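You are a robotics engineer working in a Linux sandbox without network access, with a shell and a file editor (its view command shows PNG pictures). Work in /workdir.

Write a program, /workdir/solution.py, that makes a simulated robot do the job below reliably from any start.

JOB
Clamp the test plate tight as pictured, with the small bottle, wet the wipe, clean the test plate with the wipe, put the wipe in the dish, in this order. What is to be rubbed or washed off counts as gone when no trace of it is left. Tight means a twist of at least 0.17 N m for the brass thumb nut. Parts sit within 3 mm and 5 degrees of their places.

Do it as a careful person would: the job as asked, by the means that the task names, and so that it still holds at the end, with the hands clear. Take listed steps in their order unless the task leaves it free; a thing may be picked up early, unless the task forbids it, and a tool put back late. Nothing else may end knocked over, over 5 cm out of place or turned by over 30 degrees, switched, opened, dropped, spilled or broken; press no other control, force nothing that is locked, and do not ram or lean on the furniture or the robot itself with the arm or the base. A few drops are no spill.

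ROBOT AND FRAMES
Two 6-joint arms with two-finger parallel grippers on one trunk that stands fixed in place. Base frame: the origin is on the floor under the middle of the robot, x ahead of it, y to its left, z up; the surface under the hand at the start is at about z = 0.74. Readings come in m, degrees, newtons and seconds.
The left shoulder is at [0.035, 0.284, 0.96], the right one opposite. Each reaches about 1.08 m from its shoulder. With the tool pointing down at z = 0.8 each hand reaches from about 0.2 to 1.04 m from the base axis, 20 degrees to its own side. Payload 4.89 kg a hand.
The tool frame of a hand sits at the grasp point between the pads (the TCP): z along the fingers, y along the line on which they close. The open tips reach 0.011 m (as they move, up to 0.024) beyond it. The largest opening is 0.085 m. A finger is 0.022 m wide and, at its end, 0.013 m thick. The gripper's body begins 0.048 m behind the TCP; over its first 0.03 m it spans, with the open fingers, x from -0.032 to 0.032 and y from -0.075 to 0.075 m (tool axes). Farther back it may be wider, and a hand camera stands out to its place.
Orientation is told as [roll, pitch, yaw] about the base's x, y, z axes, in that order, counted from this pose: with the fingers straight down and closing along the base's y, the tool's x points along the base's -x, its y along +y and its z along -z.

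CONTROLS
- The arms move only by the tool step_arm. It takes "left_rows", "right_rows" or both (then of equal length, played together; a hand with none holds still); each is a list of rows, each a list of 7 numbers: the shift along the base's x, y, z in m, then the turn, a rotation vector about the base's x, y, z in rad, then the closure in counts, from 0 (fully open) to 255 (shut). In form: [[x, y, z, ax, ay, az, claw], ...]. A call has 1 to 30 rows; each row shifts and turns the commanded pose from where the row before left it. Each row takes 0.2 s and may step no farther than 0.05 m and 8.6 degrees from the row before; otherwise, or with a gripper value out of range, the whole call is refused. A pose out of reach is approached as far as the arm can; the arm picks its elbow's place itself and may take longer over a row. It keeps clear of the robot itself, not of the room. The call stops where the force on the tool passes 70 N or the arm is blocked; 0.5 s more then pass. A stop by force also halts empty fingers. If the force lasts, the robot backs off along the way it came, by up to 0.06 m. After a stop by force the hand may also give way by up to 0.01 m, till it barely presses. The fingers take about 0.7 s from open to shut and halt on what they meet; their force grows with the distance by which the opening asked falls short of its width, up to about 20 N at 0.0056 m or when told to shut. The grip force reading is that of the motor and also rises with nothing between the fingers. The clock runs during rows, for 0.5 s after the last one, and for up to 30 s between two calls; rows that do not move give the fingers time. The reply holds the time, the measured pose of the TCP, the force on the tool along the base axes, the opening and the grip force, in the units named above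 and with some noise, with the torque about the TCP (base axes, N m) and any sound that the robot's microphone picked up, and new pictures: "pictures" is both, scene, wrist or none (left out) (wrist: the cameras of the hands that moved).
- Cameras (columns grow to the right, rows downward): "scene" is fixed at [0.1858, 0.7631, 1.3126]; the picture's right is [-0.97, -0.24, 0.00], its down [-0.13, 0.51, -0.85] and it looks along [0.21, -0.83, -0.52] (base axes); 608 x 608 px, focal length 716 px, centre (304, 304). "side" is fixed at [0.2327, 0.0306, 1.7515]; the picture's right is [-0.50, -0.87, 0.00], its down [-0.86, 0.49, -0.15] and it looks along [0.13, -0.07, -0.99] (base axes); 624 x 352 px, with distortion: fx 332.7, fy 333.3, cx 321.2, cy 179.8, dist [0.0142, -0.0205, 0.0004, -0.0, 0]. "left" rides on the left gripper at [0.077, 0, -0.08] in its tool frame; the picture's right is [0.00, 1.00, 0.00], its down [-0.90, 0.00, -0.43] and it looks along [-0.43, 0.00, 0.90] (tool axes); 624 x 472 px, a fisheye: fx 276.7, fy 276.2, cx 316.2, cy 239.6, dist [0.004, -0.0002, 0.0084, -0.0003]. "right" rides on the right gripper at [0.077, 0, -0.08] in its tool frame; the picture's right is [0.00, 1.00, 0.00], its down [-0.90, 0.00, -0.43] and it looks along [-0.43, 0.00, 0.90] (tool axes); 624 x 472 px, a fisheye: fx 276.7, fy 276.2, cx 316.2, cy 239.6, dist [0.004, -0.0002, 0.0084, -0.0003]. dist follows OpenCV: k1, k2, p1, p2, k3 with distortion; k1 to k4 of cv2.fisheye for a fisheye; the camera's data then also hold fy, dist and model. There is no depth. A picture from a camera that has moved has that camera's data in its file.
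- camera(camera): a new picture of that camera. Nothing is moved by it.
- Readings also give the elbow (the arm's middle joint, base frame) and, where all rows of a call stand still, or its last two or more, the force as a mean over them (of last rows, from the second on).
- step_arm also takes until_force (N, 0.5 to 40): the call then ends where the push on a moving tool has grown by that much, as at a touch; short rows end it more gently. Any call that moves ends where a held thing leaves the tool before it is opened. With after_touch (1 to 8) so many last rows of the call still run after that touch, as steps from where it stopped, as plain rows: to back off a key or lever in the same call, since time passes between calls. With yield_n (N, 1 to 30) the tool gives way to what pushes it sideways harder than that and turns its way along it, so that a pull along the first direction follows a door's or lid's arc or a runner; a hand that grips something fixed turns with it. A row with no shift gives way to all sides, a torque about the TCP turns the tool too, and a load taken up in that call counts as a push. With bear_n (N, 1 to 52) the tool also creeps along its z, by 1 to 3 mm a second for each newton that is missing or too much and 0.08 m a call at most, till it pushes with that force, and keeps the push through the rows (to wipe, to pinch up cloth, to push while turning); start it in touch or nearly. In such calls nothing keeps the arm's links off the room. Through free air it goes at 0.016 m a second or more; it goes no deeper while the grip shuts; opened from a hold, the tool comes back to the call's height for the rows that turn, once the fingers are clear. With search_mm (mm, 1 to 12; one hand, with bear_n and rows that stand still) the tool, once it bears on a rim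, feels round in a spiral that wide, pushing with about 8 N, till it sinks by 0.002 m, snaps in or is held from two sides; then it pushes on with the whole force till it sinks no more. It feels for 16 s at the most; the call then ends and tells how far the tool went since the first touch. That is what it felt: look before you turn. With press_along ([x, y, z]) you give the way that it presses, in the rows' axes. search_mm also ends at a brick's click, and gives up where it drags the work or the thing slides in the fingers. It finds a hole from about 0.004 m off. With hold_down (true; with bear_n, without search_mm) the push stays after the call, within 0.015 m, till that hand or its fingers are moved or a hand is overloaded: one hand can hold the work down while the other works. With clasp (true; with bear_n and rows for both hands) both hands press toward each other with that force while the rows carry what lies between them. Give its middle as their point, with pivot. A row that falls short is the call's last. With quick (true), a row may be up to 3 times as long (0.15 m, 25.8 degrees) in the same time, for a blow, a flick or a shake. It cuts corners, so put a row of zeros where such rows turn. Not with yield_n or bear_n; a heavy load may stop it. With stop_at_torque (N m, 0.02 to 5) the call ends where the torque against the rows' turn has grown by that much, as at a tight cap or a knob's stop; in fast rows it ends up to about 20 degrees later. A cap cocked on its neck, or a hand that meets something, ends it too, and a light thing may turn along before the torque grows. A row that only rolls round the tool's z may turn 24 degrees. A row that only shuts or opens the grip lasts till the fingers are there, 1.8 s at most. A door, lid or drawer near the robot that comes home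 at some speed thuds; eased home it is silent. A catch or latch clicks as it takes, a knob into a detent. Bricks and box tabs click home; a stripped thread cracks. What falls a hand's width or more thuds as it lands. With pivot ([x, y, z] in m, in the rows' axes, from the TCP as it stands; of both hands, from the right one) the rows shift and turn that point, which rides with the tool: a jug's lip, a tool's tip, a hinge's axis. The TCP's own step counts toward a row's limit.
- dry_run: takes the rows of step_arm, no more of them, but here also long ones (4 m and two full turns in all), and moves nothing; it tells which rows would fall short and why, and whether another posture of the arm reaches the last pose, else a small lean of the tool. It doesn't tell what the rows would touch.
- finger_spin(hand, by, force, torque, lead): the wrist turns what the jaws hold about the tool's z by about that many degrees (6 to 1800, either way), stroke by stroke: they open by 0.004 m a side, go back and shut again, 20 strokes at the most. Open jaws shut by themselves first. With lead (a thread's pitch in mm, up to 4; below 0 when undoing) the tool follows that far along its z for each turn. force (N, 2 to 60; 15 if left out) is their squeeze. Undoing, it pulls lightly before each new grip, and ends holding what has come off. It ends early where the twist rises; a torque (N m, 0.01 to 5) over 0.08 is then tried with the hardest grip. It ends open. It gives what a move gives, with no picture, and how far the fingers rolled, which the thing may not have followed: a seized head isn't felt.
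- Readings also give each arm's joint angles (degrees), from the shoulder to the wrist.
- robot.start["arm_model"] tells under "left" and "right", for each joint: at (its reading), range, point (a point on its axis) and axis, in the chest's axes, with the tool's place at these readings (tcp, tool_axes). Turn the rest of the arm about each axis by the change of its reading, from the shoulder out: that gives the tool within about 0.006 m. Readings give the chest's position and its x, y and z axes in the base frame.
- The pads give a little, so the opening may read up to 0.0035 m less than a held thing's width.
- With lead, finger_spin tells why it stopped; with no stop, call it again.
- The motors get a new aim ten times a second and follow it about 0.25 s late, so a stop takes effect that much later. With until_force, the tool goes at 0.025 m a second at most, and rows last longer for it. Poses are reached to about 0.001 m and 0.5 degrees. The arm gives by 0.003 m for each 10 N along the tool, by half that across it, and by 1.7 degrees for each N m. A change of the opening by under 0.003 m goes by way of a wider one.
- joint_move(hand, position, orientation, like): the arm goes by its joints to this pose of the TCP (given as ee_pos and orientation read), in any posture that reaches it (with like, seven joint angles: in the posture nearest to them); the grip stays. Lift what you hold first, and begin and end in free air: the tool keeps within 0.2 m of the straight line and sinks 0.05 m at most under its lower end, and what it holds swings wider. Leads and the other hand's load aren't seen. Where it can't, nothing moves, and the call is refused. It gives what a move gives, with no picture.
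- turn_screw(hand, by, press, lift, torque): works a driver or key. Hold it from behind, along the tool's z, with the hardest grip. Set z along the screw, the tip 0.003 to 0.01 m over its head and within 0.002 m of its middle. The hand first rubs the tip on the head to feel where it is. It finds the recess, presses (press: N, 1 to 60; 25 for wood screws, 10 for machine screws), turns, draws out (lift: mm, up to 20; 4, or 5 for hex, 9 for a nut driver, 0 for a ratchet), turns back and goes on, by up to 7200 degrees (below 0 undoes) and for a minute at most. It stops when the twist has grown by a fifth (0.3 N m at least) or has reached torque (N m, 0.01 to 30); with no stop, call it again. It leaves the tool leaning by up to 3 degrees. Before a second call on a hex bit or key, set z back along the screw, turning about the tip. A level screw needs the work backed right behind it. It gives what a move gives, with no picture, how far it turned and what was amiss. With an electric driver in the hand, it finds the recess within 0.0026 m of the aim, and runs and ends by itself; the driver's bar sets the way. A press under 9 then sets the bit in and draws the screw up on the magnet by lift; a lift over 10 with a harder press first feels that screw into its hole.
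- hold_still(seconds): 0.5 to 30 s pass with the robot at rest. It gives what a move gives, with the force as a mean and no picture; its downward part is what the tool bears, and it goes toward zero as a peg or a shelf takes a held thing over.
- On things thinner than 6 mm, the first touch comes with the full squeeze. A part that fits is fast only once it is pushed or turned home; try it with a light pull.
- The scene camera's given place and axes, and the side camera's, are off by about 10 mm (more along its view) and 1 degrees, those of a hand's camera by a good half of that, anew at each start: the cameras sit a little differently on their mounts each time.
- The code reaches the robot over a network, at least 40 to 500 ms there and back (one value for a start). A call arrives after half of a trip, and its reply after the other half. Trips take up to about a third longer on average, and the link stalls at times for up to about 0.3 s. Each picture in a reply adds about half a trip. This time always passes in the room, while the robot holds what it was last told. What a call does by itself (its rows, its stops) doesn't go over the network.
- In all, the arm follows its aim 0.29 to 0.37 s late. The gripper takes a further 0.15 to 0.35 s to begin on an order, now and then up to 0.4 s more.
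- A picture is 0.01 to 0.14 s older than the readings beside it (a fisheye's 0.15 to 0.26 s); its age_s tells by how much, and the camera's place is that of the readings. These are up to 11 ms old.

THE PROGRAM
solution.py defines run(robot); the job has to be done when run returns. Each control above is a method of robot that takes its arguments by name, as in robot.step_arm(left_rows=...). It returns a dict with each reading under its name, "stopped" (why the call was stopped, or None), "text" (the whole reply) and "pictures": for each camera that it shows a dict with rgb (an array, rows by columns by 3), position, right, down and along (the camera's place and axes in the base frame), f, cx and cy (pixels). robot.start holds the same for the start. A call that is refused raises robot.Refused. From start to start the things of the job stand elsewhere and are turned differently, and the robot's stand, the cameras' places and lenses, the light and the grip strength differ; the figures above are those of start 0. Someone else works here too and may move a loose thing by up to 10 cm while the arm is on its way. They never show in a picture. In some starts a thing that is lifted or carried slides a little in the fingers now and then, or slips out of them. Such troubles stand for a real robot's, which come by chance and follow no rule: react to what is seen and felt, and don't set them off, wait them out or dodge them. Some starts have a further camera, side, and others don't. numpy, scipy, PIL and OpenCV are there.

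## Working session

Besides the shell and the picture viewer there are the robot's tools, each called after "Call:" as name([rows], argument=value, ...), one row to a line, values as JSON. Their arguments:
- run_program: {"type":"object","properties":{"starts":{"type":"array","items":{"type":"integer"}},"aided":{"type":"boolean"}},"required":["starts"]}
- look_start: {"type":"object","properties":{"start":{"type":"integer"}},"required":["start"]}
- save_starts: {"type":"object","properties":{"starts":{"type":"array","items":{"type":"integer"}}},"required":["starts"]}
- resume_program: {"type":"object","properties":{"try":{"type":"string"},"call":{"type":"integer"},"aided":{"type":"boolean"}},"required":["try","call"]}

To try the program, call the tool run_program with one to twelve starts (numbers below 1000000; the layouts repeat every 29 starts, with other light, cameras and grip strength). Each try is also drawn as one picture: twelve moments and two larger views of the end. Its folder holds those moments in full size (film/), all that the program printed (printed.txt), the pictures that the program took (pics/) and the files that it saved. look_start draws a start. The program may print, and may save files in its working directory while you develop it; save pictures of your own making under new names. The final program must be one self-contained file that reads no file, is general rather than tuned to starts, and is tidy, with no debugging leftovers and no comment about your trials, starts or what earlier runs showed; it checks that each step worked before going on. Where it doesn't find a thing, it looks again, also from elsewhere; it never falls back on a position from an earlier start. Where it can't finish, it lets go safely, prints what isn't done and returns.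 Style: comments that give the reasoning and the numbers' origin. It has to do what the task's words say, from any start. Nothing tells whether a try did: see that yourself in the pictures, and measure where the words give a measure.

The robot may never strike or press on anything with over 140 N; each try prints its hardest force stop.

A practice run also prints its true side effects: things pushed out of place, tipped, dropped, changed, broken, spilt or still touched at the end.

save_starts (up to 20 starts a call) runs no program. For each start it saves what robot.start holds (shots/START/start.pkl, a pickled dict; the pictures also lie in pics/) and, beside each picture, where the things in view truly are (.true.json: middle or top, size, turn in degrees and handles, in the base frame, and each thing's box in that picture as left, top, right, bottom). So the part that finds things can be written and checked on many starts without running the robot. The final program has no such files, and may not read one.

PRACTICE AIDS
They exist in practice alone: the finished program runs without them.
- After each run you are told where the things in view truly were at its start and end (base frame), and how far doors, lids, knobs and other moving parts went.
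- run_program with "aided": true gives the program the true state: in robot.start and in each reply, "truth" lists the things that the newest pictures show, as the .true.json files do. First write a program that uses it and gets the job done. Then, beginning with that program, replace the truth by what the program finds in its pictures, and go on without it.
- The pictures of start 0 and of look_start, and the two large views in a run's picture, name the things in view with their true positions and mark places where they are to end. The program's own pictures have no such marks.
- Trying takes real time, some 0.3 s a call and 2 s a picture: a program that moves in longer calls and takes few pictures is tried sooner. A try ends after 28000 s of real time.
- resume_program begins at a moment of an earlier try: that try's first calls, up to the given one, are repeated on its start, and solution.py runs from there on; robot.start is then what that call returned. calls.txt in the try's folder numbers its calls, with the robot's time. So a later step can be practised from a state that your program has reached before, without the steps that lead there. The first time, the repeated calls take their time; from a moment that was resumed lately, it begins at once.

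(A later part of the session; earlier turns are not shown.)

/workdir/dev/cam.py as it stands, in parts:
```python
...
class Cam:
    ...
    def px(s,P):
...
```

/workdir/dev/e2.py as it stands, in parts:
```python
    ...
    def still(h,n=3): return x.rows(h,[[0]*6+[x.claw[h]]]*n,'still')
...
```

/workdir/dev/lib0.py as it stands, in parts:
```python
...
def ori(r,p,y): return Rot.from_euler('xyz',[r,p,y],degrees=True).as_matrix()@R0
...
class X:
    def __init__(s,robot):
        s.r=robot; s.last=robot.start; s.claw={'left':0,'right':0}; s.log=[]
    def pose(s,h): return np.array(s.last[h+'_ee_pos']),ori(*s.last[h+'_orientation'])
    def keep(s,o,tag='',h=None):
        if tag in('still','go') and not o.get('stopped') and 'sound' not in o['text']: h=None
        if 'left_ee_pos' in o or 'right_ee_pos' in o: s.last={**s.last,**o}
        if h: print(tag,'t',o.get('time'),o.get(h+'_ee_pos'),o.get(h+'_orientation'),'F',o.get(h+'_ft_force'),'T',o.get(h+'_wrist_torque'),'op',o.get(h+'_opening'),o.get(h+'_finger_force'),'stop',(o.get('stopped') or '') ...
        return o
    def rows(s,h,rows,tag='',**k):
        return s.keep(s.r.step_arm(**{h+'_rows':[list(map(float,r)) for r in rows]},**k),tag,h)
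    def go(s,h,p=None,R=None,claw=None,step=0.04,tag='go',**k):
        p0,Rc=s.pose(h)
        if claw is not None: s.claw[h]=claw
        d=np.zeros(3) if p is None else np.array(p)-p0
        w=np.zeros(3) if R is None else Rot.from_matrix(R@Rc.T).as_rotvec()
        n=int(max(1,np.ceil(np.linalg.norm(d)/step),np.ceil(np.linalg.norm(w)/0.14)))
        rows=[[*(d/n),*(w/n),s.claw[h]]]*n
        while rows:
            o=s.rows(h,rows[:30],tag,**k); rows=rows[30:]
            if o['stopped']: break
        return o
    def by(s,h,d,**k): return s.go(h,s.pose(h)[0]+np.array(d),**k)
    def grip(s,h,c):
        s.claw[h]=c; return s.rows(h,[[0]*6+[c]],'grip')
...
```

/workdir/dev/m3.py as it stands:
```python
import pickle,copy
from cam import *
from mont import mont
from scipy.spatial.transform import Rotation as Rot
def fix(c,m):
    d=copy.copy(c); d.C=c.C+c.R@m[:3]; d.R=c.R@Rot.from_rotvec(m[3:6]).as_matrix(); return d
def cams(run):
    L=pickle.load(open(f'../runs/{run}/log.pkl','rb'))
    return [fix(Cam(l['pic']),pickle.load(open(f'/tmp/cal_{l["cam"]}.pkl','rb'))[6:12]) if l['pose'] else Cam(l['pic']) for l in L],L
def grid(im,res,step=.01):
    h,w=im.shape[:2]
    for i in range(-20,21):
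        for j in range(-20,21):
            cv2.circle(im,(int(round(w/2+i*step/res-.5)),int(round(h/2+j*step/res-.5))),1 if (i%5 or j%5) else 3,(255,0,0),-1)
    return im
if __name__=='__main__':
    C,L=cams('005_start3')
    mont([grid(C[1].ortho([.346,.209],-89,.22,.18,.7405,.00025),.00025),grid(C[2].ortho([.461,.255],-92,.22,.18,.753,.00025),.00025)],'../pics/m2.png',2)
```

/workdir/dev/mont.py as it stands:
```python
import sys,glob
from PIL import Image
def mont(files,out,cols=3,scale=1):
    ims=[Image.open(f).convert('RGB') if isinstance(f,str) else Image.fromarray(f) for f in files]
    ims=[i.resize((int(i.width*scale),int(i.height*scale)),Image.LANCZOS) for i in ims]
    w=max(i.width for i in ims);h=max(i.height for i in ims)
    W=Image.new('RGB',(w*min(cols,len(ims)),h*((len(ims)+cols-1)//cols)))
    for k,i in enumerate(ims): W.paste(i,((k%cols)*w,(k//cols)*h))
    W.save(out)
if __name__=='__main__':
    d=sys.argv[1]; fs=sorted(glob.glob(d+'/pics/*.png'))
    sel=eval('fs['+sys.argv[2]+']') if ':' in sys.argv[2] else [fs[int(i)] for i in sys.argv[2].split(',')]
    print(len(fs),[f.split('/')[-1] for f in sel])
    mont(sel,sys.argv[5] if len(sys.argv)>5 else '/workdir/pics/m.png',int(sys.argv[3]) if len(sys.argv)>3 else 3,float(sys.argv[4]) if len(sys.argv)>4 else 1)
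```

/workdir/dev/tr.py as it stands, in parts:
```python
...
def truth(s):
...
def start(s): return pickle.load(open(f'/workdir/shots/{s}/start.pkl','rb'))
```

Call:
run_program(starts=[3], aided=true)

```text
start 3: the program ran to its end; ended at 77 s after 52 calls; force stops 0; side effects: none; picture: runs/007_start3/film.png
truly, at the start (base frame, m): test plate middle [0.346, 0.209, 0.749], turned -89.0 degrees; head clamp bar middle [0.461, 0.255, 0.746], turned -92.0 degrees; tail clamp bar middle [0.523, 0.138, 0.747], turned -85.0 degrees; brass thumb nut middle [0.391, -0.246, 0.747], turned -42.0 degrees; brass thumb nut middle [0.582, 0.122, 0.747], turned -120.0 degrees; small bottle middle [0.524, -0.283, 0.813], turned -145.0 degrees; wipe middle [0.302, -0.26, 0.743]; waste top [0.559, -0.142, 0.744], turned -110.0 degrees; small bottle flip lid middle [0.542, -0.309, 0.902], turned to 130.0 degrees (shut 0.0, open 140.0); small bottle cap middle [0.524, -0.283, 0.88], turned -145.0 degrees; keeper cap middle [0.402, 0.59, 0.874], turned -90.0 degrees; scrap tray middle [0.402, 0.455, 0.757], turned -90.0 degrees; dish middle [0.559, -0.142, 0.751], turned -110.0 degrees; leaflet middle [0.751, 0.035, 0.873], turned -91.0 degrees; leaflet middle [0.691, 0.695, 0.873], turned -90.0 degrees; gum pipe middle [0.402, 0.695, 0.853], turned -90.0 degrees
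truly, at the end (base frame, m): test plate middle [0.346, 0.209, 0.749], turned -89.0 degrees; head clamp bar middle [0.461, 0.255, 0.746], turned -92.0 degrees; tail clamp bar middle [0.523, 0.138, 0.747], turned -85.0 degrees; brass thumb nut middle [0.391, -0.246, 0.747], turned -42.0 degrees; brass thumb nut middle [0.582, 0.122, 0.747], turned -120.0 degrees; small bottle middle [0.524, -0.283, 0.813], turned -145.0 degrees; wipe middle [0.302, -0.26, 0.743]; waste top [0.559, -0.142, 0.744], turned -110.0 degrees; small bottle flip lid middle [0.542, -0.309, 0.902], turned to 130.0 degrees (shut 0.0, open 140.0); small bottle cap middle [0.524, -0.283, 0.88], turned -145.0 degrees; dish middle [0.559, -0.142, 0.751], turned -110.0 degrees; leaflet middle [0.751, 0.035, 0.873], turned -91.0 degrees; scrap tray middle [0.402, 0.455, 0.757], turned -90.0 degrees
truly, parts that move: small bottle flip lid turns from 0 (shut) to 140 (open) degrees: 130 at the start, 130 to 130 on the way, 130 at the end
  0.  -0.1] [0. 0. 0.]
diag+ [0.2 0.  0. ] [0. 0. 0.] err [ 0.  -0.8 -0.1] [0. 0. 0.]
diagrot+ [0. 0. 0.] [0.   0.   0.11] err [ 0.2 -0.2  0.7] [ 0.3 -0.   0.2]
diagrot+ [0. 0. 0.] [0.   0.   0.11] err [ 0.2 -0.2 -0.2] [0.2 0.2 0.1]
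diagrot+ [0. 0. 0.] [0.   0.   0.11] err [-0.3  0.3  0.4] [ 0.1 -0.2  0.3]
diagrot+ [0. 0. 0.] [0.   0.   0.11] err [-0.1  0.6  0.1] [-0.1 -0.  -0.1]
diagrot+ [0. 0. 0.] [0.   0.   0.11] err [-0.4 -0.1  0.2] [ 0.1  0.1 -0.1]
x [1.5 0.  0. ] [0. 0. 0.] err [-0.2 -0.5  0.2] [ 0.1  0.1 -0.1]
x [1.5 0.  0. ] [0. 0. 0.] err [-0.6 -0.7  0.1] [ 0.1  0.1 -0.1]
x [-1.5  0.   0. ] [0. 0. 0.] err [-0.2 -0.5  0.1] [ 0.1  0.1 -0.1]
x [-1.5  0.   0. ] [0. 0. 0.] err [-0.3 -0.2 -0.1] [ 0.1  0.1 -0.1]
x [3. 0. 0.] [0. 0. 0.] err [-0.3 -0.6  0.3] [ 0.1  0.1 -0.1]
x [3. 0. 0.] [0. 0. 0.] err [0.  0.1 0. ] [0.1 0.1 0. ]
x [-3.  0.  0.] [0. 0. 0.] err [-0.1 -0.7 -0.8] [ 0.1  0.1 -0.1]
x [-3.  0.  0.] [0. 0. 0.] err [-0.3 -0.2  0.4] [ 0.1  0.1 -0.1]
x [10.  0.  0.] [0. 0. 0.] err [-0.2 -0.3  0.1] [ 0.1  0.1 -0.1]
x [10.  0.  0.] [0. 0. 0.] err [-0.6  0.2  0. ] [ 0.1  0.1 -0.1]
x [-10.   0.   0.] [0. 0. 0.] err [0.3 0.4 0. ] [ 0.1  0.1 -0.1]
x [-10.   0.   0.] [0. 0. 0.] err [ 0.5 -0.5  0. ] [ 0.1  0.1 -0.1]
x [0.3 0.  0. ] [0. 0. 0.] err [ 0.2 -0.5 -0.1] [ 0.1  0.1 -0.1]
x [0.3 0.  0. ] [0. 0. 0.] err [-0.1 -0.5 -0.1] [ 0.1  0.1 -0.1]
x [0.3 0.  0. ] [0. 0. 0.] err [-0.4 -0.5  0. ] [ 0.1  0.1 -0.1]
x [0.3 0.  0. ] [0. 0. 0.] err [ 0.4 -0.6  0. ] [ 0.1  0.1 -0.1]
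x [0.3 0.  0. ] [0. 0. 0.] err [ 0.1 -0.6  0.1] [ 0.1  0.1 -0.1]
x [0.3 0.  0. ] [0. 0. 0.] err [-0.2 -0.6  0.1] [ 0.1  0.1 -0.1]
x [0.3 0.  0. ] [0. 0. 0.] err [-0.5 -0.6  0. ] [ 0.1  0.1 -0.1]
x [0.3 0.  0. ] [0. 0. 0.] err [ 0.  -0.7 -0.2] [ 0.1  0.1 -0.1]
x [-0.3  0.   0. ] [0. 0. 0.] err [ 0.3 -0.7 -0.1] [ 0.1  0.1 -0.1]
x [-0.3  0.   0. ] [0. 0. 0.] err [ 0.6 -0.7 -0.1] [ 0.1  0.1 -0.1]
x [-0.3  0.   0. ] [0. 0. 0.] err [-0.2 -0.5  0.1] [ 0.1  0.1 -0.1]
x [-0.3  0.   0. ] [0. 0. 0.] err [ 0.1 -0.4  0.1] [ 0.1  0.1 -0.1]
x [-0.3  0.   0. ] [0. 0. 0.] err [ 0.4 -0.4  0.1] [ 0.1  0.1 -0.1]
x [-0.3  0.   0. ] [0. 0. 0.] err [-0.2 -0.4  0. ] [ 0.1  0.1 -0.1]
x [-0.3  0.   0. ] [0. 0. 0.] err [ 0.1 -0.4  0. ] [ 0.1  0.1 -0.1]
x [-0.3  0.   0. ] [0. 0. 0.] err [-0.2 -0.4  0. ] [ 0.1  0.1 -0.1]
down [ 0.  0. -6.] [0. 0. 0.] err [-0.4 -0.3  0. ] [ 0.1  0.1 -0.1]
down [ 0.  0. -6.] [0. 0. 0.] err [-0.2 -0.3  0. ] [ 0.1  0.1 -0.1]
down [ 0.  0. -6.] [0. 0. 0.] err [0.2 0.6 0.1] [ 0.1  0.1 -0.1]
```

```bash
cd /workdir; tail -8 runs/006_start3/calls.txt; python3 - <<'E'
s=open('/workdir/dev/lib0.py').read()
s=s.replace("""s.claw={'left':0,'right':0}; s.log=[]""","""s.claw={'left':0,'right':0}; s.log=[]; s.cmd={}
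        if 'left_ee_pos' not in s.last: s.last=robot.hold_still(seconds=0.5)""")
s=s.replace("""        return s.keep(s.r.step_arm(**{h+'_rows':[list(map(float,r)) for r in rows]},**k),tag,h)""","""        c,R=s.cmd.get(h) or s.pose(h)
        for r in rows: c=c+np.array(r[:3]); R=Rot.from_rotvec(r[3:6]).as_matrix()@R
        o=s.keep(s.r.step_arm(**{h+'_rows':[list(map(float,r)) for r in rows]},**k),tag,h)
        s.cmd[h]=None if o['stopped'] or 'bear_n' in k or 'yield_n' in k or 'pivot' in k else (c,R)
        return o""")
s=s.replace("p0,Rc=s.pose(h)\n        if claw","p0,Rc=s.cmd.get(h) or s.pose(h)\n        if claw")
s=s.replace("s.go(h,s.pose(h)[0]+np.array(d),**k)","s.go(h,(s.cmd.get(h) or s.pose(h))[0]+np.array(d),**k)")
open('/workdir/dev/lib0.py','w').write(s)
E
cd dev; python3 -c "
from m3 import *
C,L=cams('006_start3');c=C[-2];p,R=L[-2]['pose'];print(p)
from scipy.optimize import least_squares
g=c.rgb[150:182,348:380].mean(2);w=np.clip(150-g,0,100);yy,xx=np.mgrid[150:182,348:380];q=np.array([(w*xx).sum(),(w*yy).sum()])/w.sum();print(q)
z=p[2]-.766+.7405
P=least_squares(lambda a:c.px([*a,z])-q,p[:2]).x;print(P,(np.r_[P,z]-p)@R)
"; cd ..
cat > dev/e5.py <<'E'
def run(robot):
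    x=X(robot); h='left'; x.claw[h]=255
    x.go(h,[0.3522+0.054+0.0205,-0.0495,0.756+0.021+0.0255+0.003],ori(0,0,90));x.still(h);x.truth('test plate')
    x.by(h,[0,0,-0.008],step=.001,until_force=3,tag='in');x.truth('test plate')
    x.by(h,[0,0,-0.02],step=.002,until_force=3,tag='in2');x.truth('test plate')
    x.grip(h,200);x.by(h,[0,0,.06]);x.truth('test plate')
    x.grip(h,130)
    x.go(h,[0.461,0.255,0.83],ori(0,0,88))
    t=x.truth('head clamp bar'); p=np.array(t['centre']); p[2]=.7665
    x.go(h,p+[0,0,.03],ori(0,0,t['yaw']+180)); x.go(h,p); x.still(h); x.truth('head clamp bar')
    x.grip(h,255);x.by(h,[0,0,0.06],step=0.01,tag='lift');x.still(h,3);x.truth('head clamp bar')
    x.go(h,[0.3522+0.054,-0.049,0.756+0.021+0.0265+0.02],ori(0,0,90),tag='over');x.still(h);x.truth('head clamp bar')
E
cat dev/lib0.py dev/e5.py > solution.py
```

```text
48 56.2 s step_arm
49 57.5 s step_arm
50 57.6 s camera
51 57.8 s camera
52 60.0 s step_arm
53 60.9 s step_arm
54 61.0 s camera
55 61.1 s camera
[ 0.4281 -0.0491  0.8236]
[363.08983382 165.93339399]
[ 0.40816021 -0.10843562] [0.05937034 0.01996945 0.02539579]
```

```bash
cd /workdir; sed -i 's/0.054+0.0205,-0.0495/0.054+0.0200,-0.0496/' dev/e5.py; cat dev/lib0.py dev/e5.py > solution.py
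```

```text
(no output)
```

Call:
resume_program(try="006_start3", call=53, aided=true)

```text
start 3: the program ran to its end; ended at 88 s after 24 calls; force stops 0; side effects: pc bar is still touched; picture: runs/008_start3/film.png
truly, at the start (base frame, m): test plate middle [0.346, 0.209, 0.749], turned -89.0 degrees; head clamp bar middle [0.461, 0.255, 0.746], turned -92.0 degrees; tail clamp bar middle [0.523, 0.138, 0.747], turned -85.0 degrees; brass thumb nut middle [0.391, -0.246, 0.747], turned -42.0 degrees; brass thumb nut middle [0.582, 0.122, 0.747], turned -120.0 degrees; small bottle middle [0.524, -0.283, 0.813], turned -145.0 degrees; wipe middle [0.302, -0.26, 0.743]; waste top [0.559, -0.142, 0.744], turned -110.0 degrees; small bottle flip lid middle [0.542, -0.309, 0.902], turned to 130.0 degrees (shut 0.0, open 140.0); small bottle cap middle [0.524, -0.283, 0.88], turned -145.0 degrees; keeper cap middle [0.402, 0.59, 0.874], turned -90.0 degrees; scrap tray middle [0.402, 0.455, 0.757], turned -90.0 degrees; dish middle [0.559, -0.142, 0.751], turned -110.0 degrees; leaflet middle [0.751, 0.035, 0.873], turned -91.0 degrees; leaflet middle [0.691, 0.695, 0.873], turned -90.0 degrees; gum pipe middle [0.402, 0.695, 0.853], turned -90.0 degrees
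truly, at the end (base frame, m): test plate middle [0.351, -0.05, 0.765], turned -90.0 degrees; head clamp bar middle [0.406, -0.05, 0.803], turned -90.0 degrees; tail clamp bar middle [0.523, 0.138, 0.747], turned -85.0 degrees; brass thumb nut middle [0.391, -0.246, 0.747], turned -42.0 degrees; brass thumb nut middle [0.582, 0.122, 0.747], turned -120.0 degrees; small bottle middle [0.524, -0.283, 0.813], turned -145.0 degrees; wipe middle [0.302, -0.26, 0.743]; waste top [0.559, -0.142, 0.744], turned -110.0 degrees; dish middle [0.559, -0.142, 0.751], turned -110.0 degrees; small bottle flip lid middle [0.542, -0.309, 0.902], turned to 130.0 degrees (shut 0.0, open 140.0); small bottle cap middle [0.524, -0.283, 0.88], turned -145.0 degrees; leaflet middle [0.751, 0.035, 0.873], turned -91.0 degrees
truly, parts that move: small bottle flip lid turns from 0 (shut) to 140 (open) degrees: 130 at the start, 130 to 130 on the way, 130 at the end
truth test plate [0.351, -0.05, 0.789] -90.0 0
in t 65.2 [0.4258, -0.0489, 0.797] [0.0, -0.1, 90.0] F [0.3, -0.4, 0.0] T [-0.03, 0.01, 0.01] op 0.0009 34.6 stop  []
truth test plate [0.351, -0.05, 0.78] -90.0 0
in2 t 68.1 [0.4261, -0.05, 0.782] [0.0, 0.0, 89.9] F [-0.3, 1.0, 0.7] T [-0.09, -0.01, 0.03] op 0.0009 35.1 stop stopped in row 11 (left hand): the force on the tool changed by as much as was asked; the commanded pose now lies on the row's line, as far along as the tool got []
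truth test plate [0.351, -0.051, 0.765] -90.0 0
grip t 69.8 [0.4261, -0.0492, 0.7818] [0.0, 0.0, 89.9] F [0.2, 0.4, -0.5] T [0.04, 0.01, 0.01] op 0.0181 0.0 stop  []
truth test plate [0.351, -0.05, 0.765] -90.0 0
grip t 72.6 [0.4258, -0.0489, 0.8409] [0.0, 0.0, 89.9] F [0.1, 0.3, 0.6] T [-0.01, -0.01, -0.01] op 0.0421 0.0 stop  []
truth head clamp bar [0.461, 0.255, 0.746] -92.0 0
truth head clamp bar [0.461, 0.255, 0.746] -92.0 0
grip t 80.4 [0.4618, 0.2561, 0.7675] [-0.3, 0.1, 87.9] F [0.1, 0.2, 0.0] T [-0.01, 0.0, 0.01] op 0.0218 42.7 stop  []
lift t 82.6 [0.4605, 0.2556, 0.8266] [-0.2, 0.2, 87.9] F [0.1, 0.9, -0.6] T [-0.01, 0.02, -0.04] op 0.0218 43.1 stop  []
truth head clamp bar [0.461, 0.254, 0.806] -92.0 0
over t 86.4 [0.4056, -0.0484, 0.8239] [-0.1, 0.2, 89.9] F [0.3, -0.4, -0.3] T [0.0, 0.0, 0.02] op 0.0218 42.8 stop  []
truth head clamp bar [0.406, -0.05, 0.803] -90.0 0
```

```bash
cd /workdir; tail -3 runs/008_start3/calls.txt; python3 dev/mont.py runs/008_start3 -6: 3 1
cat > dev/e6.py <<'E'
def run(robot):
    x=X(robot); h='left'; x.claw[h]=255
    x.go(h,[0.3522+0.054,-0.0478,0.756+0.021+0.0265+0.003],ori(0,0,90));x.still(h);x.truth('head clamp bar')
    x.by(h,[0,0,-0.008],step=.001,until_force=3,tag='in');x.truth('head clamp bar')
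    x.by(h,[0,0,-0.02],step=.002,until_force=5,tag='in2');x.truth('head clamp bar')
    x.grip(h,165);x.by(h,[0,0,.06]);x.truth('head clamp bar')
    x.grip(h,130)
    x.go(h,[0.582,0.122,0.83],ori(0,0,0))
    t=x.truth('brass thumb nut',near=(.582,.122)); p=np.array(t['centre']); p[2]=.767
    x.go(h,p+[0,0,.03],ori(0,0,0)); x.go(h,p); x.still(h); x.truth('brass thumb nut',near=(.582,.122))
    x.grip(h,255);x.by(h,[0,0,0.06],step=0.01,tag='lift');x.still(h,3);x.truth('brass thumb nut',near=(.582,.122))
    x.go(h,[0.3522+0.054,0.011,0.756+0.021+0.027+0.02],ori(0,0,0),tag='over');x.still(h);x.truth('brass thumb nut',near=(.4,0))
    x.by(h,[0,0,-.017]);x.still(h);x.truth('brass thumb nut',near=(.4,0))
    x.by(h,[0,0,-0.012],step=.001,until_force=3,tag='in');x.truth('brass thumb nut',near=(.4,0))
    x.keep(robot.finger_spin(hand=h,by=720,lead=1.0,torque=0.25),'spin',h);x.truth('brass thumb nut',near=(.4,0))
E
cat dev/lib0.py dev/e6.py > solution.py
```

```text
75 86.4 s step_arm
76 87.4 s step_arm
77 87.5 s camera
8 ['073_left.png', '076_left.png', '080_left.png', '084_left.png', '089_left.png', '093_left.png']
```

View /workdir/pics/m.png

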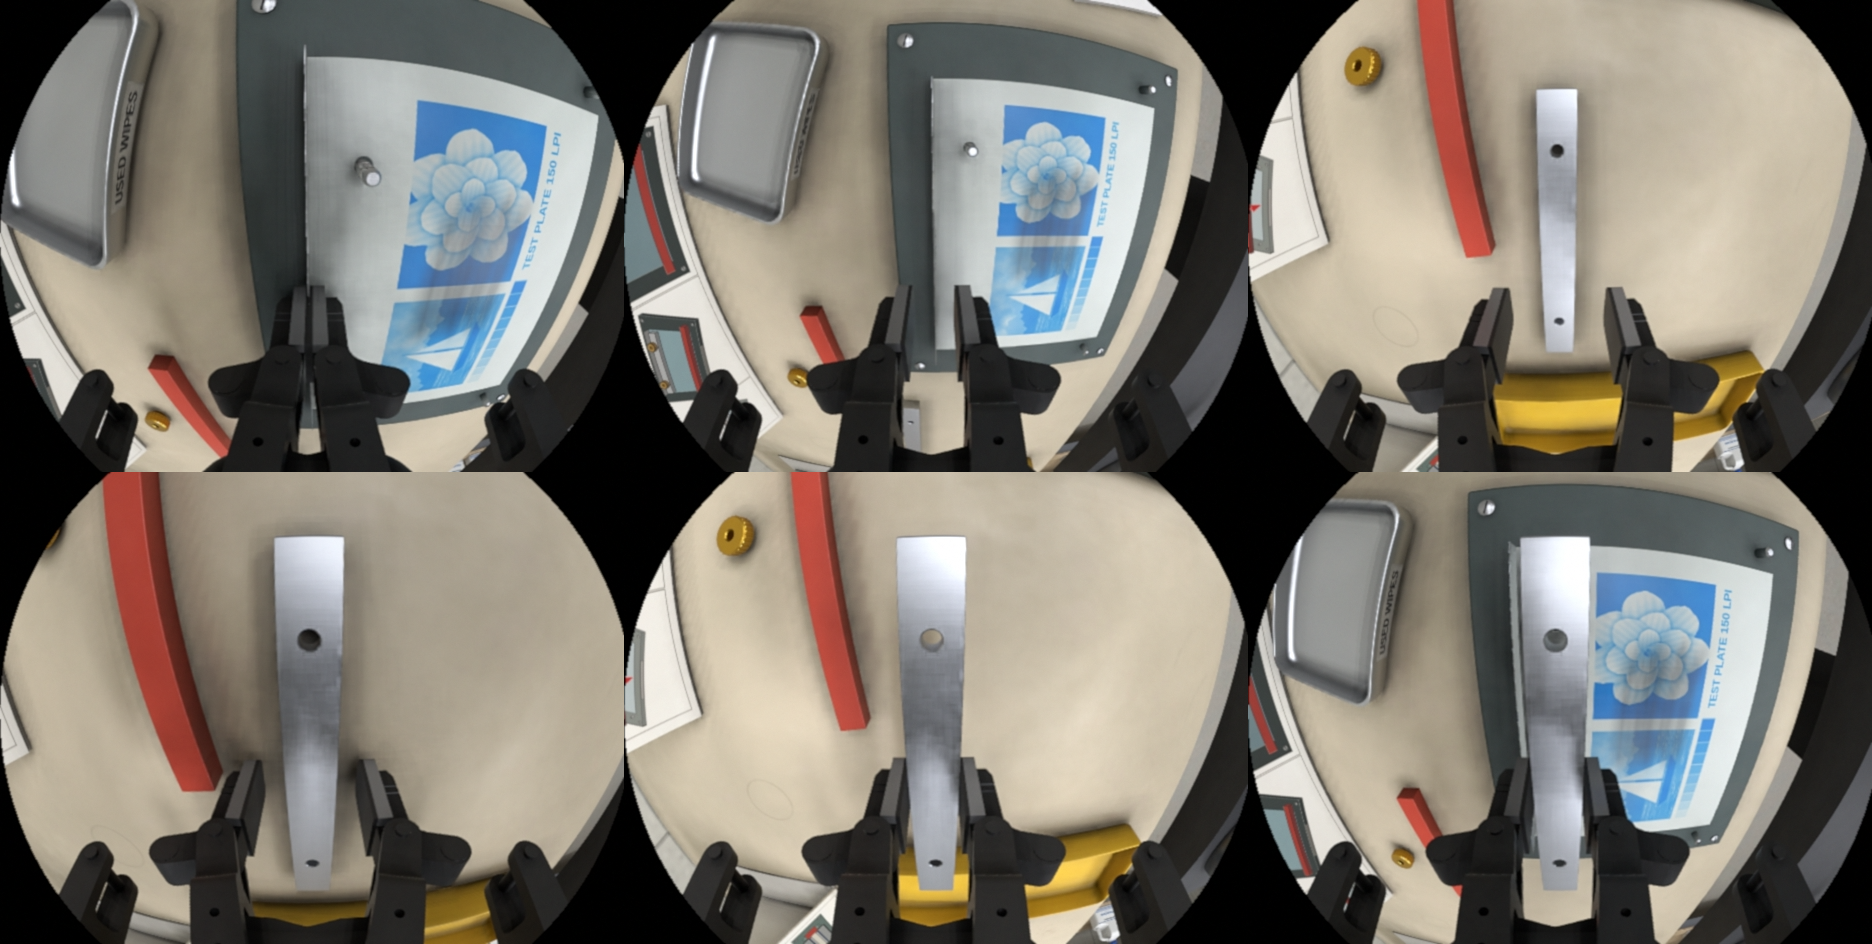

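Call:
resume_program(try="008_start3", call=76, aided=true)

```text
start 3: the program ran to its end; ended at 159 s after 31 calls; force stops 0; side effects: none; picture: runs/009_start3/film.png
truly, at the start (base frame, m): test plate middle [0.346, 0.209, 0.749], turned -89.0 degrees; head clamp bar middle [0.461, 0.255, 0.746], turned -92.0 degrees; tail clamp bar middle [0.523, 0.138, 0.747], turned -85.0 degrees; brass thumb nut middle [0.391, -0.246, 0.747], turned -42.0 degrees; brass thumb nut middle [0.582, 0.122, 0.747], turned -120.0 degrees; small bottle middle [0.524, -0.283, 0.813], turned -145.0 degrees; wipe middle [0.302, -0.26, 0.743]; waste top [0.559, -0.142, 0.744], turned -110.0 degrees; small bottle flip lid middle [0.542, -0.309, 0.902], turned to 130.0 degrees (shut 0.0, open 140.0); small bottle cap middle [0.524, -0.283, 0.88], turned -145.0 degrees; keeper cap middle [0.402, 0.59, 0.874], turned -90.0 degrees; scrap tray middle [0.402, 0.455, 0.757], turned -90.0 degrees; dish middle [0.559, -0.142, 0.751], turned -110.0 degrees; leaflet middle [0.751, 0.035, 0.873], turned -91.0 degrees; leaflet middle [0.691, 0.695, 0.873], turned -90.0 degrees; gum pipe middle [0.402, 0.695, 0.853], turned -90.0 degrees
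truly, at the end (base frame, m): test plate middle [0.353, -0.05, 0.765], turned -90.0 degrees; head clamp bar middle [0.406, -0.049, 0.763], turned -90.0 degrees; tail clamp bar middle [0.523, 0.138, 0.747], turned -85.0 degrees; brass thumb nut middle [0.391, -0.246, 0.747], turned -42.0 degrees; brass thumb nut middle [0.406, 0.01, 0.781], turned -122.0 degrees; small bottle middle [0.524, -0.283, 0.813], turned -145.0 degrees; wipe middle [0.302, -0.26, 0.743]; waste top [0.559, -0.142, 0.744], turned -110.0 degrees; dish middle [0.559, -0.142, 0.751], turned -110.0 degrees; small bottle flip lid middle [0.542, -0.309, 0.902], turned to 130.0 degrees (shut 0.0, open 140.0); small bottle cap middle [0.524, -0.283, 0.88], turned -145.0 degrees; leaflet middle [0.751, 0.035, 0.873], turned -91.0 degrees; scrap tray middle [0.402, 0.455, 0.757], turned -90.0 degrees
truly, parts that move: small bottle flip lid turns from 0 (shut) to 140 (open) degrees: 130 at the start, 130 to 130 on the way, 130 at the end
truth head clamp bar [0.406, -0.049, 0.786] -90.0 0
in t 91.1 [0.4062, -0.0479, 0.798] [-0.1, 0.2, 90.1] F [-0.3, -0.6, -0.9] T [-0.02, 0.03, -0.01] op 0.0221 42.5 stop  []
truth head clamp bar [0.406, -0.049, 0.777] -90.0 0
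in2 t 92.6 [0.4063, -0.0479, 0.7977] [-0.1, 0.2, 90.1] F [0.5, -0.6, 1.9] T [-0.02, -0.01, 0.02] op 0.0221 42.2 stop stopped in row 4 (left hand): the force on the tool changed by as much as was asked; the commanded pose now lies on the row's line, as far along as the tool got []
truth head clamp bar [0.406, -0.049, 0.777] -90.0 0
grip t 94.1 [0.4063, -0.0479, 0.7978] [-0.1, 0.2, 90.1] F [0.0, 0.0, 0.9] T [0.0, 0.03, 0.01] op 0.0305 0.0 stop  []
truth head clamp bar [0.406, -0.049, 0.763] -90.0 0
grip t 96.7 [0.4063, -0.0477, 0.8574] [-0.1, 0.2, 90.1] F [0.6, 0.0, 0.7] T [0.03, 0.01, 0.01] op 0.0424 0.1 stop  []
truth brass thumb nut [0.582, 0.122, 0.747] -120.0 0
truth brass thumb nut [0.582, 0.122, 0.747] -120.0 0
grip t 105.4 [0.5816, 0.1223, 0.767] [0.0, -0.3, 0.0] F [-0.9, -0.7, -0.5] T [0.03, 0.0, 0.01] op 0.0248 42.8 stop  []
lift t 107.4 [0.5818, 0.1231, 0.8267] [0.0, -0.3, 0.0] F [-0.5, 0.4, -0.8] T [-0.01, -0.05, 0.05] op 0.0248 42.7 stop  []
truth brass thumb nut [0.582, 0.123, 0.807] -120.0 0
over t 110.8 [0.4051, 0.0113, 0.8233] [0.0, -0.3, 0.0] F [-0.4, -0.5, -0.7] T [0.01, 0.02, -0.01] op 0.0248 42.6 stop  []
truth brass thumb nut [0.405, 0.011, 0.804] -120.0 0
truth brass thumb nut [0.405, 0.011, 0.787] -120.0 0
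in t 115.7 [0.4054, 0.0099, 0.803] [-0.2, -0.3, 0.0] F [-2.1, -3.9, -0.8] T [-0.04, -0.02, -0.02] op 0.0248 42.9 stop stopped in row 6 (left hand): the force on the tool changed by as much as was asked; the commanded pose now lies on the row's line, as far along as the tool got []
truth brass thumb nut [0.406, 0.01, 0.783] -123.0 0
spin t 159.0 [0.406, 0.0102, 0.8014] [0.7, -0.1, -179.5] F [-0.6, 0.3, 0.3] T [0.01, 0.01, -0.01] op 0.0376 0.0 stop  ['fingers rolled: 720.0', 'strokes: 5']
truth brass thumb nut [0.406, 0.01, 0.781] -122.0 0
```

```bash
cd /workdir; tail -4 runs/009_start3/calls.txt; python3 dev/mont.py runs/009_start3 2,4,6,7,9,10,11,12 4 .75
cat > dev/e7.py <<'E'
def run(robot):
    x=X(robot); h='left'; x.claw[h]=143
    print(robot.start['text'])
    for i in range(4):
        o=x.keep(robot.finger_spin(hand=h,by=1080,lead=1.0,torque=0.25),'spin',h);x.truth('brass thumb nut',near=(.4,0)); print(o['text'].split('chest axes')[1][:300], list(o))
        if o['stopped'] or abs(o.get('fingers rolled',0)-1080)>30: break
    x.cmd={}
    x.by(h,[0,0,.06]);x.grip(h,135); x.go(h,R=ori(0,0,-90)); x.go(h,[0.523,0.138,0.83],ori(0,0,95))
    t=x.truth('tail clamp bar'); p=np.array(t['centre']); p[2]=.7675
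E
cat dev/lib0.py dev/e7.py > solution.py; sed -i "s/x.go(h,R=ori(0,0,-90)); x.go(h,\[0.523/x.go(h,R=ori(0,0,-60)); x.go(h,[0.523/" solution.py
```

```text
104 115.7 s step_arm
105 115.8 s camera
106 159.0 s finger_spin
107 159.1 s cameraTraceback (most recent call last):
  File "/workdir/dev/mont.py", line 12, in <module>
    sel=eval('fs['+sys.argv[2]+']') if ':' in sys.argv[2] else [fs[int(i)] for i in sys.argv[2].split(',')]
                                                                ~~^^^^^^^^
IndexError: list index out of range
```

View /workdir/pics/m.png

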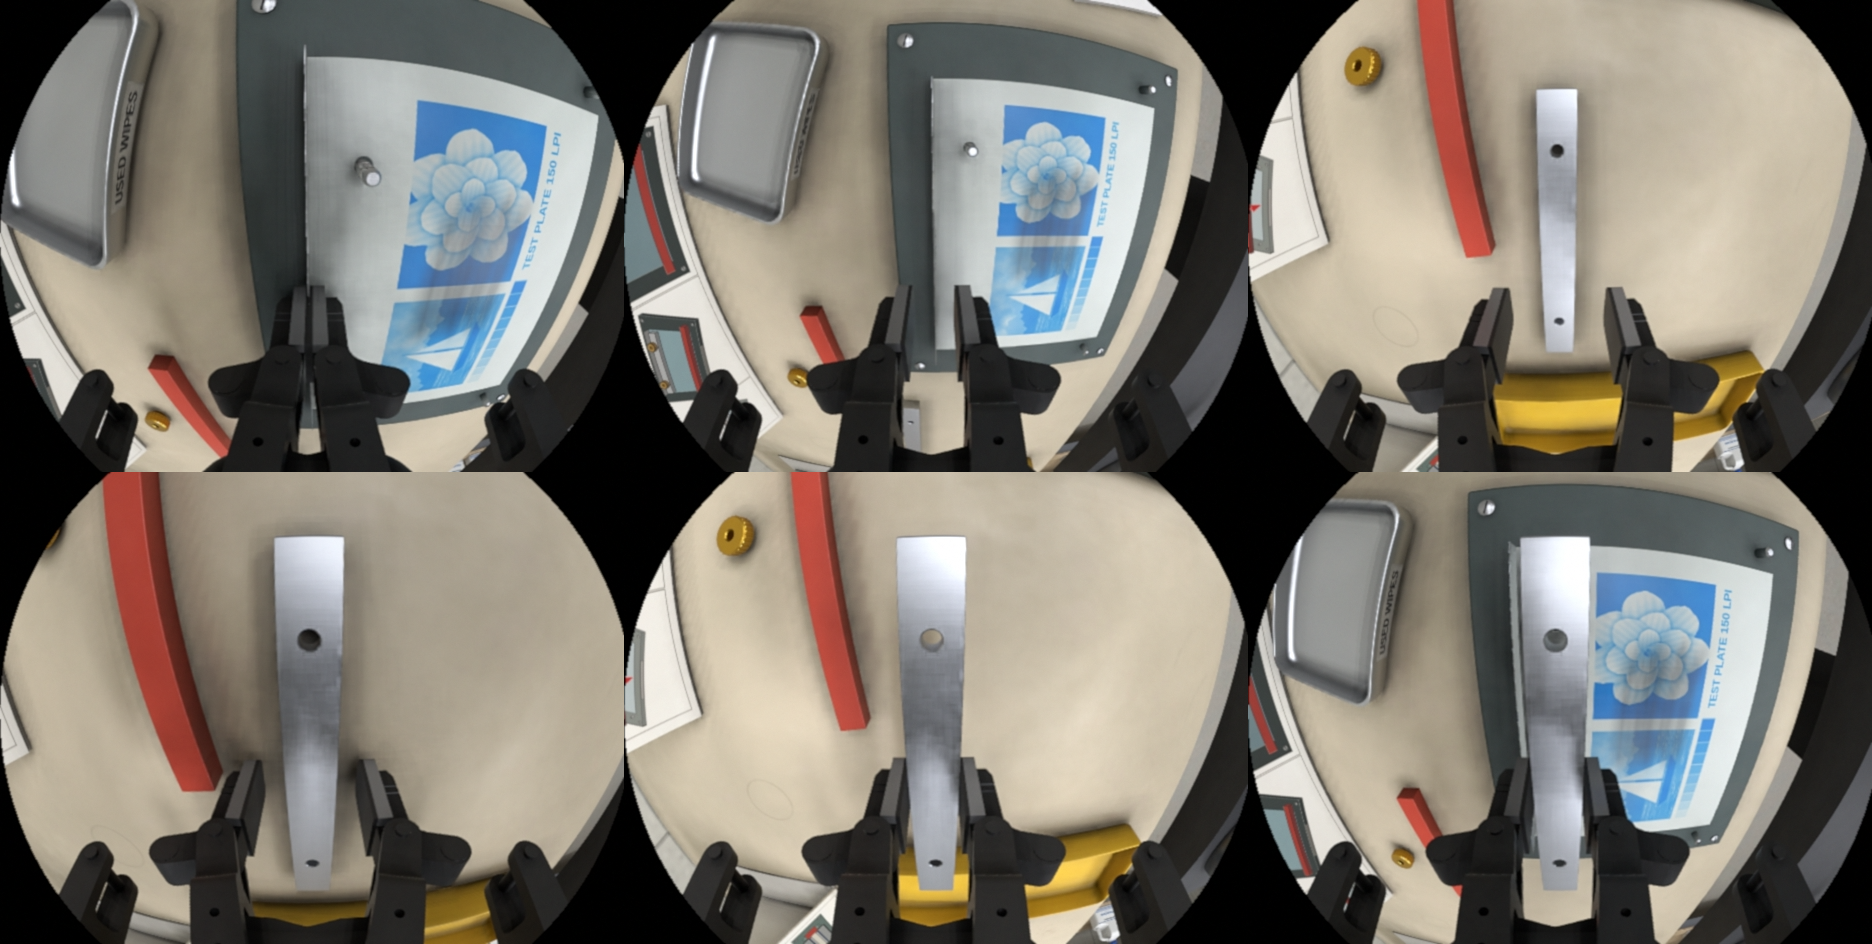

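```bash
cd /workdir; python3 dev/mont.py runs/009_start3 -9: 3 .9
```

```text
11 ['102_left.png', '105_left.png', '109_left.png', '113_left.png', '118_left.png', '122_left.png', '125_left.png', '127_left.png', '130_left.png']
```

View /workdir/pics/m.png

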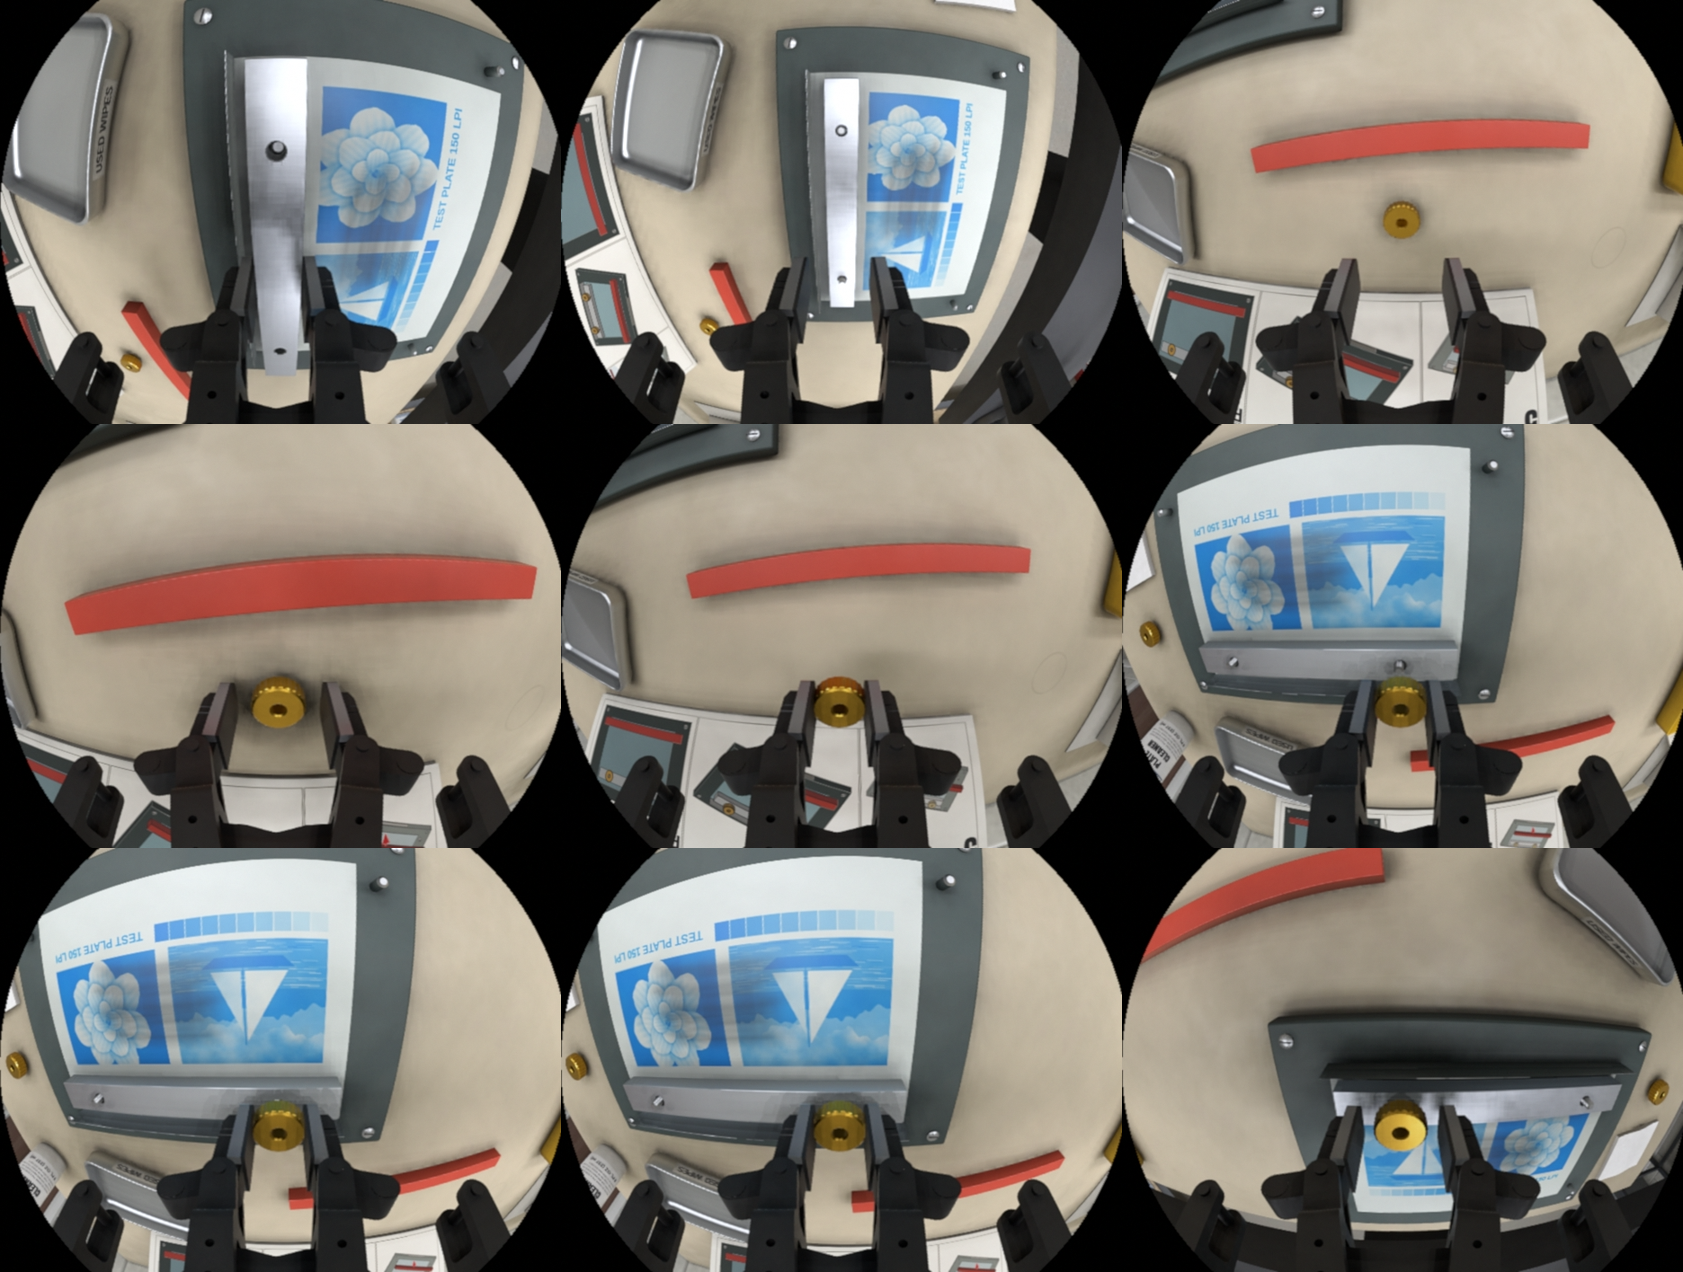

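Call:
resume_program(try="009_start3", call=106, aided=true)

```text
start 3: the program ran to its end; ended at 235 s after 7 calls; force stops 0; side effects: none; picture: runs/010_start3/film.png
truly, at the start (base frame, m): test plate middle [0.346, 0.209, 0.749], turned -89.0 degrees; head clamp bar middle [0.461, 0.255, 0.746], turned -92.0 degrees; tail clamp bar middle [0.523, 0.138, 0.747], turned -85.0 degrees; brass thumb nut middle [0.391, -0.246, 0.747], turned -42.0 degrees; brass thumb nut middle [0.582, 0.122, 0.747], turned -120.0 degrees; small bottle middle [0.524, -0.283, 0.813], turned -145.0 degrees; wipe middle [0.302, -0.26, 0.743]; waste top [0.559, -0.142, 0.744], turned -110.0 degrees; small bottle flip lid middle [0.542, -0.309, 0.902], turned to 130.0 degrees (shut 0.0, open 140.0); small bottle cap middle [0.524, -0.283, 0.88], turned -145.0 degrees; keeper cap middle [0.402, 0.59, 0.874], turned -90.0 degrees; scrap tray middle [0.402, 0.455, 0.757], turned -90.0 degrees; dish middle [0.559, -0.142, 0.751], turned -110.0 degrees; leaflet middle [0.751, 0.035, 0.873], turned -91.0 degrees; leaflet middle [0.691, 0.695, 0.873], turned -90.0 degrees; gum pipe middle [0.402, 0.695, 0.853], turned -90.0 degrees
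truly, at the end (base frame, m): test plate middle [0.353, -0.05, 0.765], turned -90.0 degrees; head clamp bar middle [0.406, -0.049, 0.763], turned -90.0 degrees; tail clamp bar middle [0.523, 0.138, 0.747], turned -85.0 degrees; brass thumb nut middle [0.391, -0.246, 0.747], turned -42.0 degrees; brass thumb nut middle [0.406, 0.01, 0.779], turned 53.0 degrees; small bottle middle [0.524, -0.283, 0.813], turned -145.0 degrees; wipe middle [0.302, -0.26, 0.743]; waste top [0.559, -0.142, 0.744], turned -110.0 degrees; small bottle flip lid middle [0.542, -0.309, 0.902], turned to 130.0 degrees (shut 0.0, open 140.0); small bottle cap middle [0.524, -0.283, 0.88], turned -145.0 degrees; leaflet middle [0.751, 0.035, 0.873], turned -91.0 degrees; dish middle [0.559, -0.142, 0.751], turned -110.0 degrees; scrap tray middle [0.402, 0.455, 0.757], turned -90.0 degrees
truly, parts that move: small bottle flip lid turns from 0 (shut) to 140 (open) degrees: 130 at the start, 130 to 130 on the way, 130 at the end
time: 159.1
left_ee_pos: [0.4055, 0.0102, 0.8013]
left_orientation: [0.7, 0.1, -179.6]
left_ft_force: [0.1, 0.3, 0.4]
left_mean force: [-0.06, 0.15, 0.04]
left_wrist_torque: [0.02, 0.02, -0.03]
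left_opening: 0.0377
left_finger_force: 0.1
left_joint angles: [35.2, 23.8, 0.0, 117.5, 141.8, 89.5, -144.4]
left_elbow: [0.1963, 0.3177, 1.3492]
right_ee_pos: [0.3984, -0.3994, 1.0493]
right_orientation: [0.0, 0.0, 0.0]
right_ft_force: [-0.1, 0.2, 0.7]
right_mean force: [-0.08, -0.21, -0.26]
right_wrist_torque: [0.03, -0.01, 0.01]
right_opening: 0.0854
right_finger_force: 0.0
right_joint angles: [-19.8, -24.5, 0.0, 122.7, 98.1, 90.0, -19.8]
right_elbow: [-0.1048, -0.3545, 1.3465]
chest position: [-0.0001, 0.0, 0.9599]
chest axes: [[1.0, 0.0, 0.0], [0.0, 1.0, 0.0], [0.0, 0.0, 1.0]]
fingers rolled: 720.0
strokes: 5
spin t 223.1 [0.406, 0.0099, 0.799] [0.0, 0.3, 170.9] F [-0.4, 0.3, -0.3] T [0.05, -0.01, -0.04] op 0.0377 0.0 stop  ['fingers rolled: 910.0', 'strokes: 6']
truth brass thumb nut [0.406, 0.01, 0.779] 53.0 0
: [[1.0, 0.0, 0.0], [0.0, 1.0, 0.0], [0.0, 0.0, 1.0]]
fingers rolled: 910.0
strokes: 6 ['stopped', 'text', 'time', 'left_ee_pos', 'left_orientation', 'left_ft_force', 'left_mean force', 'left_wrist_torque', 'left_opening', 'left_finger_force', 'left_joint angles', 'left_elbow', 'right_ee_pos', 'right_orientation', 'right_ft_force', 'right_mean force', 'right_wrist_torque', 'right_opening', 'right_finger_force', 'right_joint angles', 'right_elbow', 'chest position', 'chest axes', 'fingers rolled', 'strokes', 'truth', 'pictures']
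grip t 226.1 [0.4053, 0.009, 0.8589] [0.0, 0.3, 170.9] F [0.4, 1.0, -0.3] T [-0.01, -0.03, -0.02] op 0.0395 0.0 stop  []
truth tail clamp bar [0.523, 0.138, 0.747] -85.0 0
```

```bash
cd /workdir; tail -8 runs/010_start3/calls.txt
cat > dev/e7.py <<'E'
def spin(x,h,near,n=6):
    for i in range(n):
        o=x.keep(x.r.finger_spin(hand=h,by=720,lead=1.0,torque=0.25),'spin',h);x.truth('brass thumb nut',h,near=near); print(o['text'].split('chest axes')[1][55:400], o['stopped'])
        x.cmd={}
        if o['stopped'] or len(o['text'].split('strokes')[1])>6: break
def run(robot):
    x=X(robot); h='left'; x.claw[h]=143
    x.by(h,[0,0,.0035])
    spin(x,h,(.4,0))
    x.by(h,[0,0,.06]);x.grip(h,135); x.go(h,R=ori(0,0,-90)); x.go(h,R=ori(0,0,0)); x.go(h,[0.523,0.138,0.83],ori(0,0,95))
    t=x.truth('tail clamp bar'); p=np.array(t['centre']); p[2]=.7675
    x.go(h,p+[0,0,.03],ori(0,0,t['yaw']+180)); x.go(h,p); x.still(h); x.truth('tail clamp bar')
    x.grip(h,255);x.by(h,[0,0,0.06],step=0.01,tag='lift');x.still(h,3);x.truth('tail clamp bar')
    x.go(h,[0.3522-0.063,-0.049,0.756+0.0115+0.0275+0.02],ori(0,0,90),tag='over');x.still(h);x.truth('tail clamp bar')
    x.by(h,[0,0,-.017]);x.still(h);x.truth('tail clamp bar')
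    x.by(h,[0,0,-0.02],step=.001,until_force=3,tag='in');x.truth('tail clamp bar')
E
cat dev/lib0.py dev/e7.py > solution.py
```

```text
106 159.1 s finger_spin
107 223.1 s finger_spin
108 223.2 s camera
109 224.4 s step_arm
110 226.1 s step_arm
111 230.3 s step_arm
112 235.0 s step_arm
113 235.1 s camera
```

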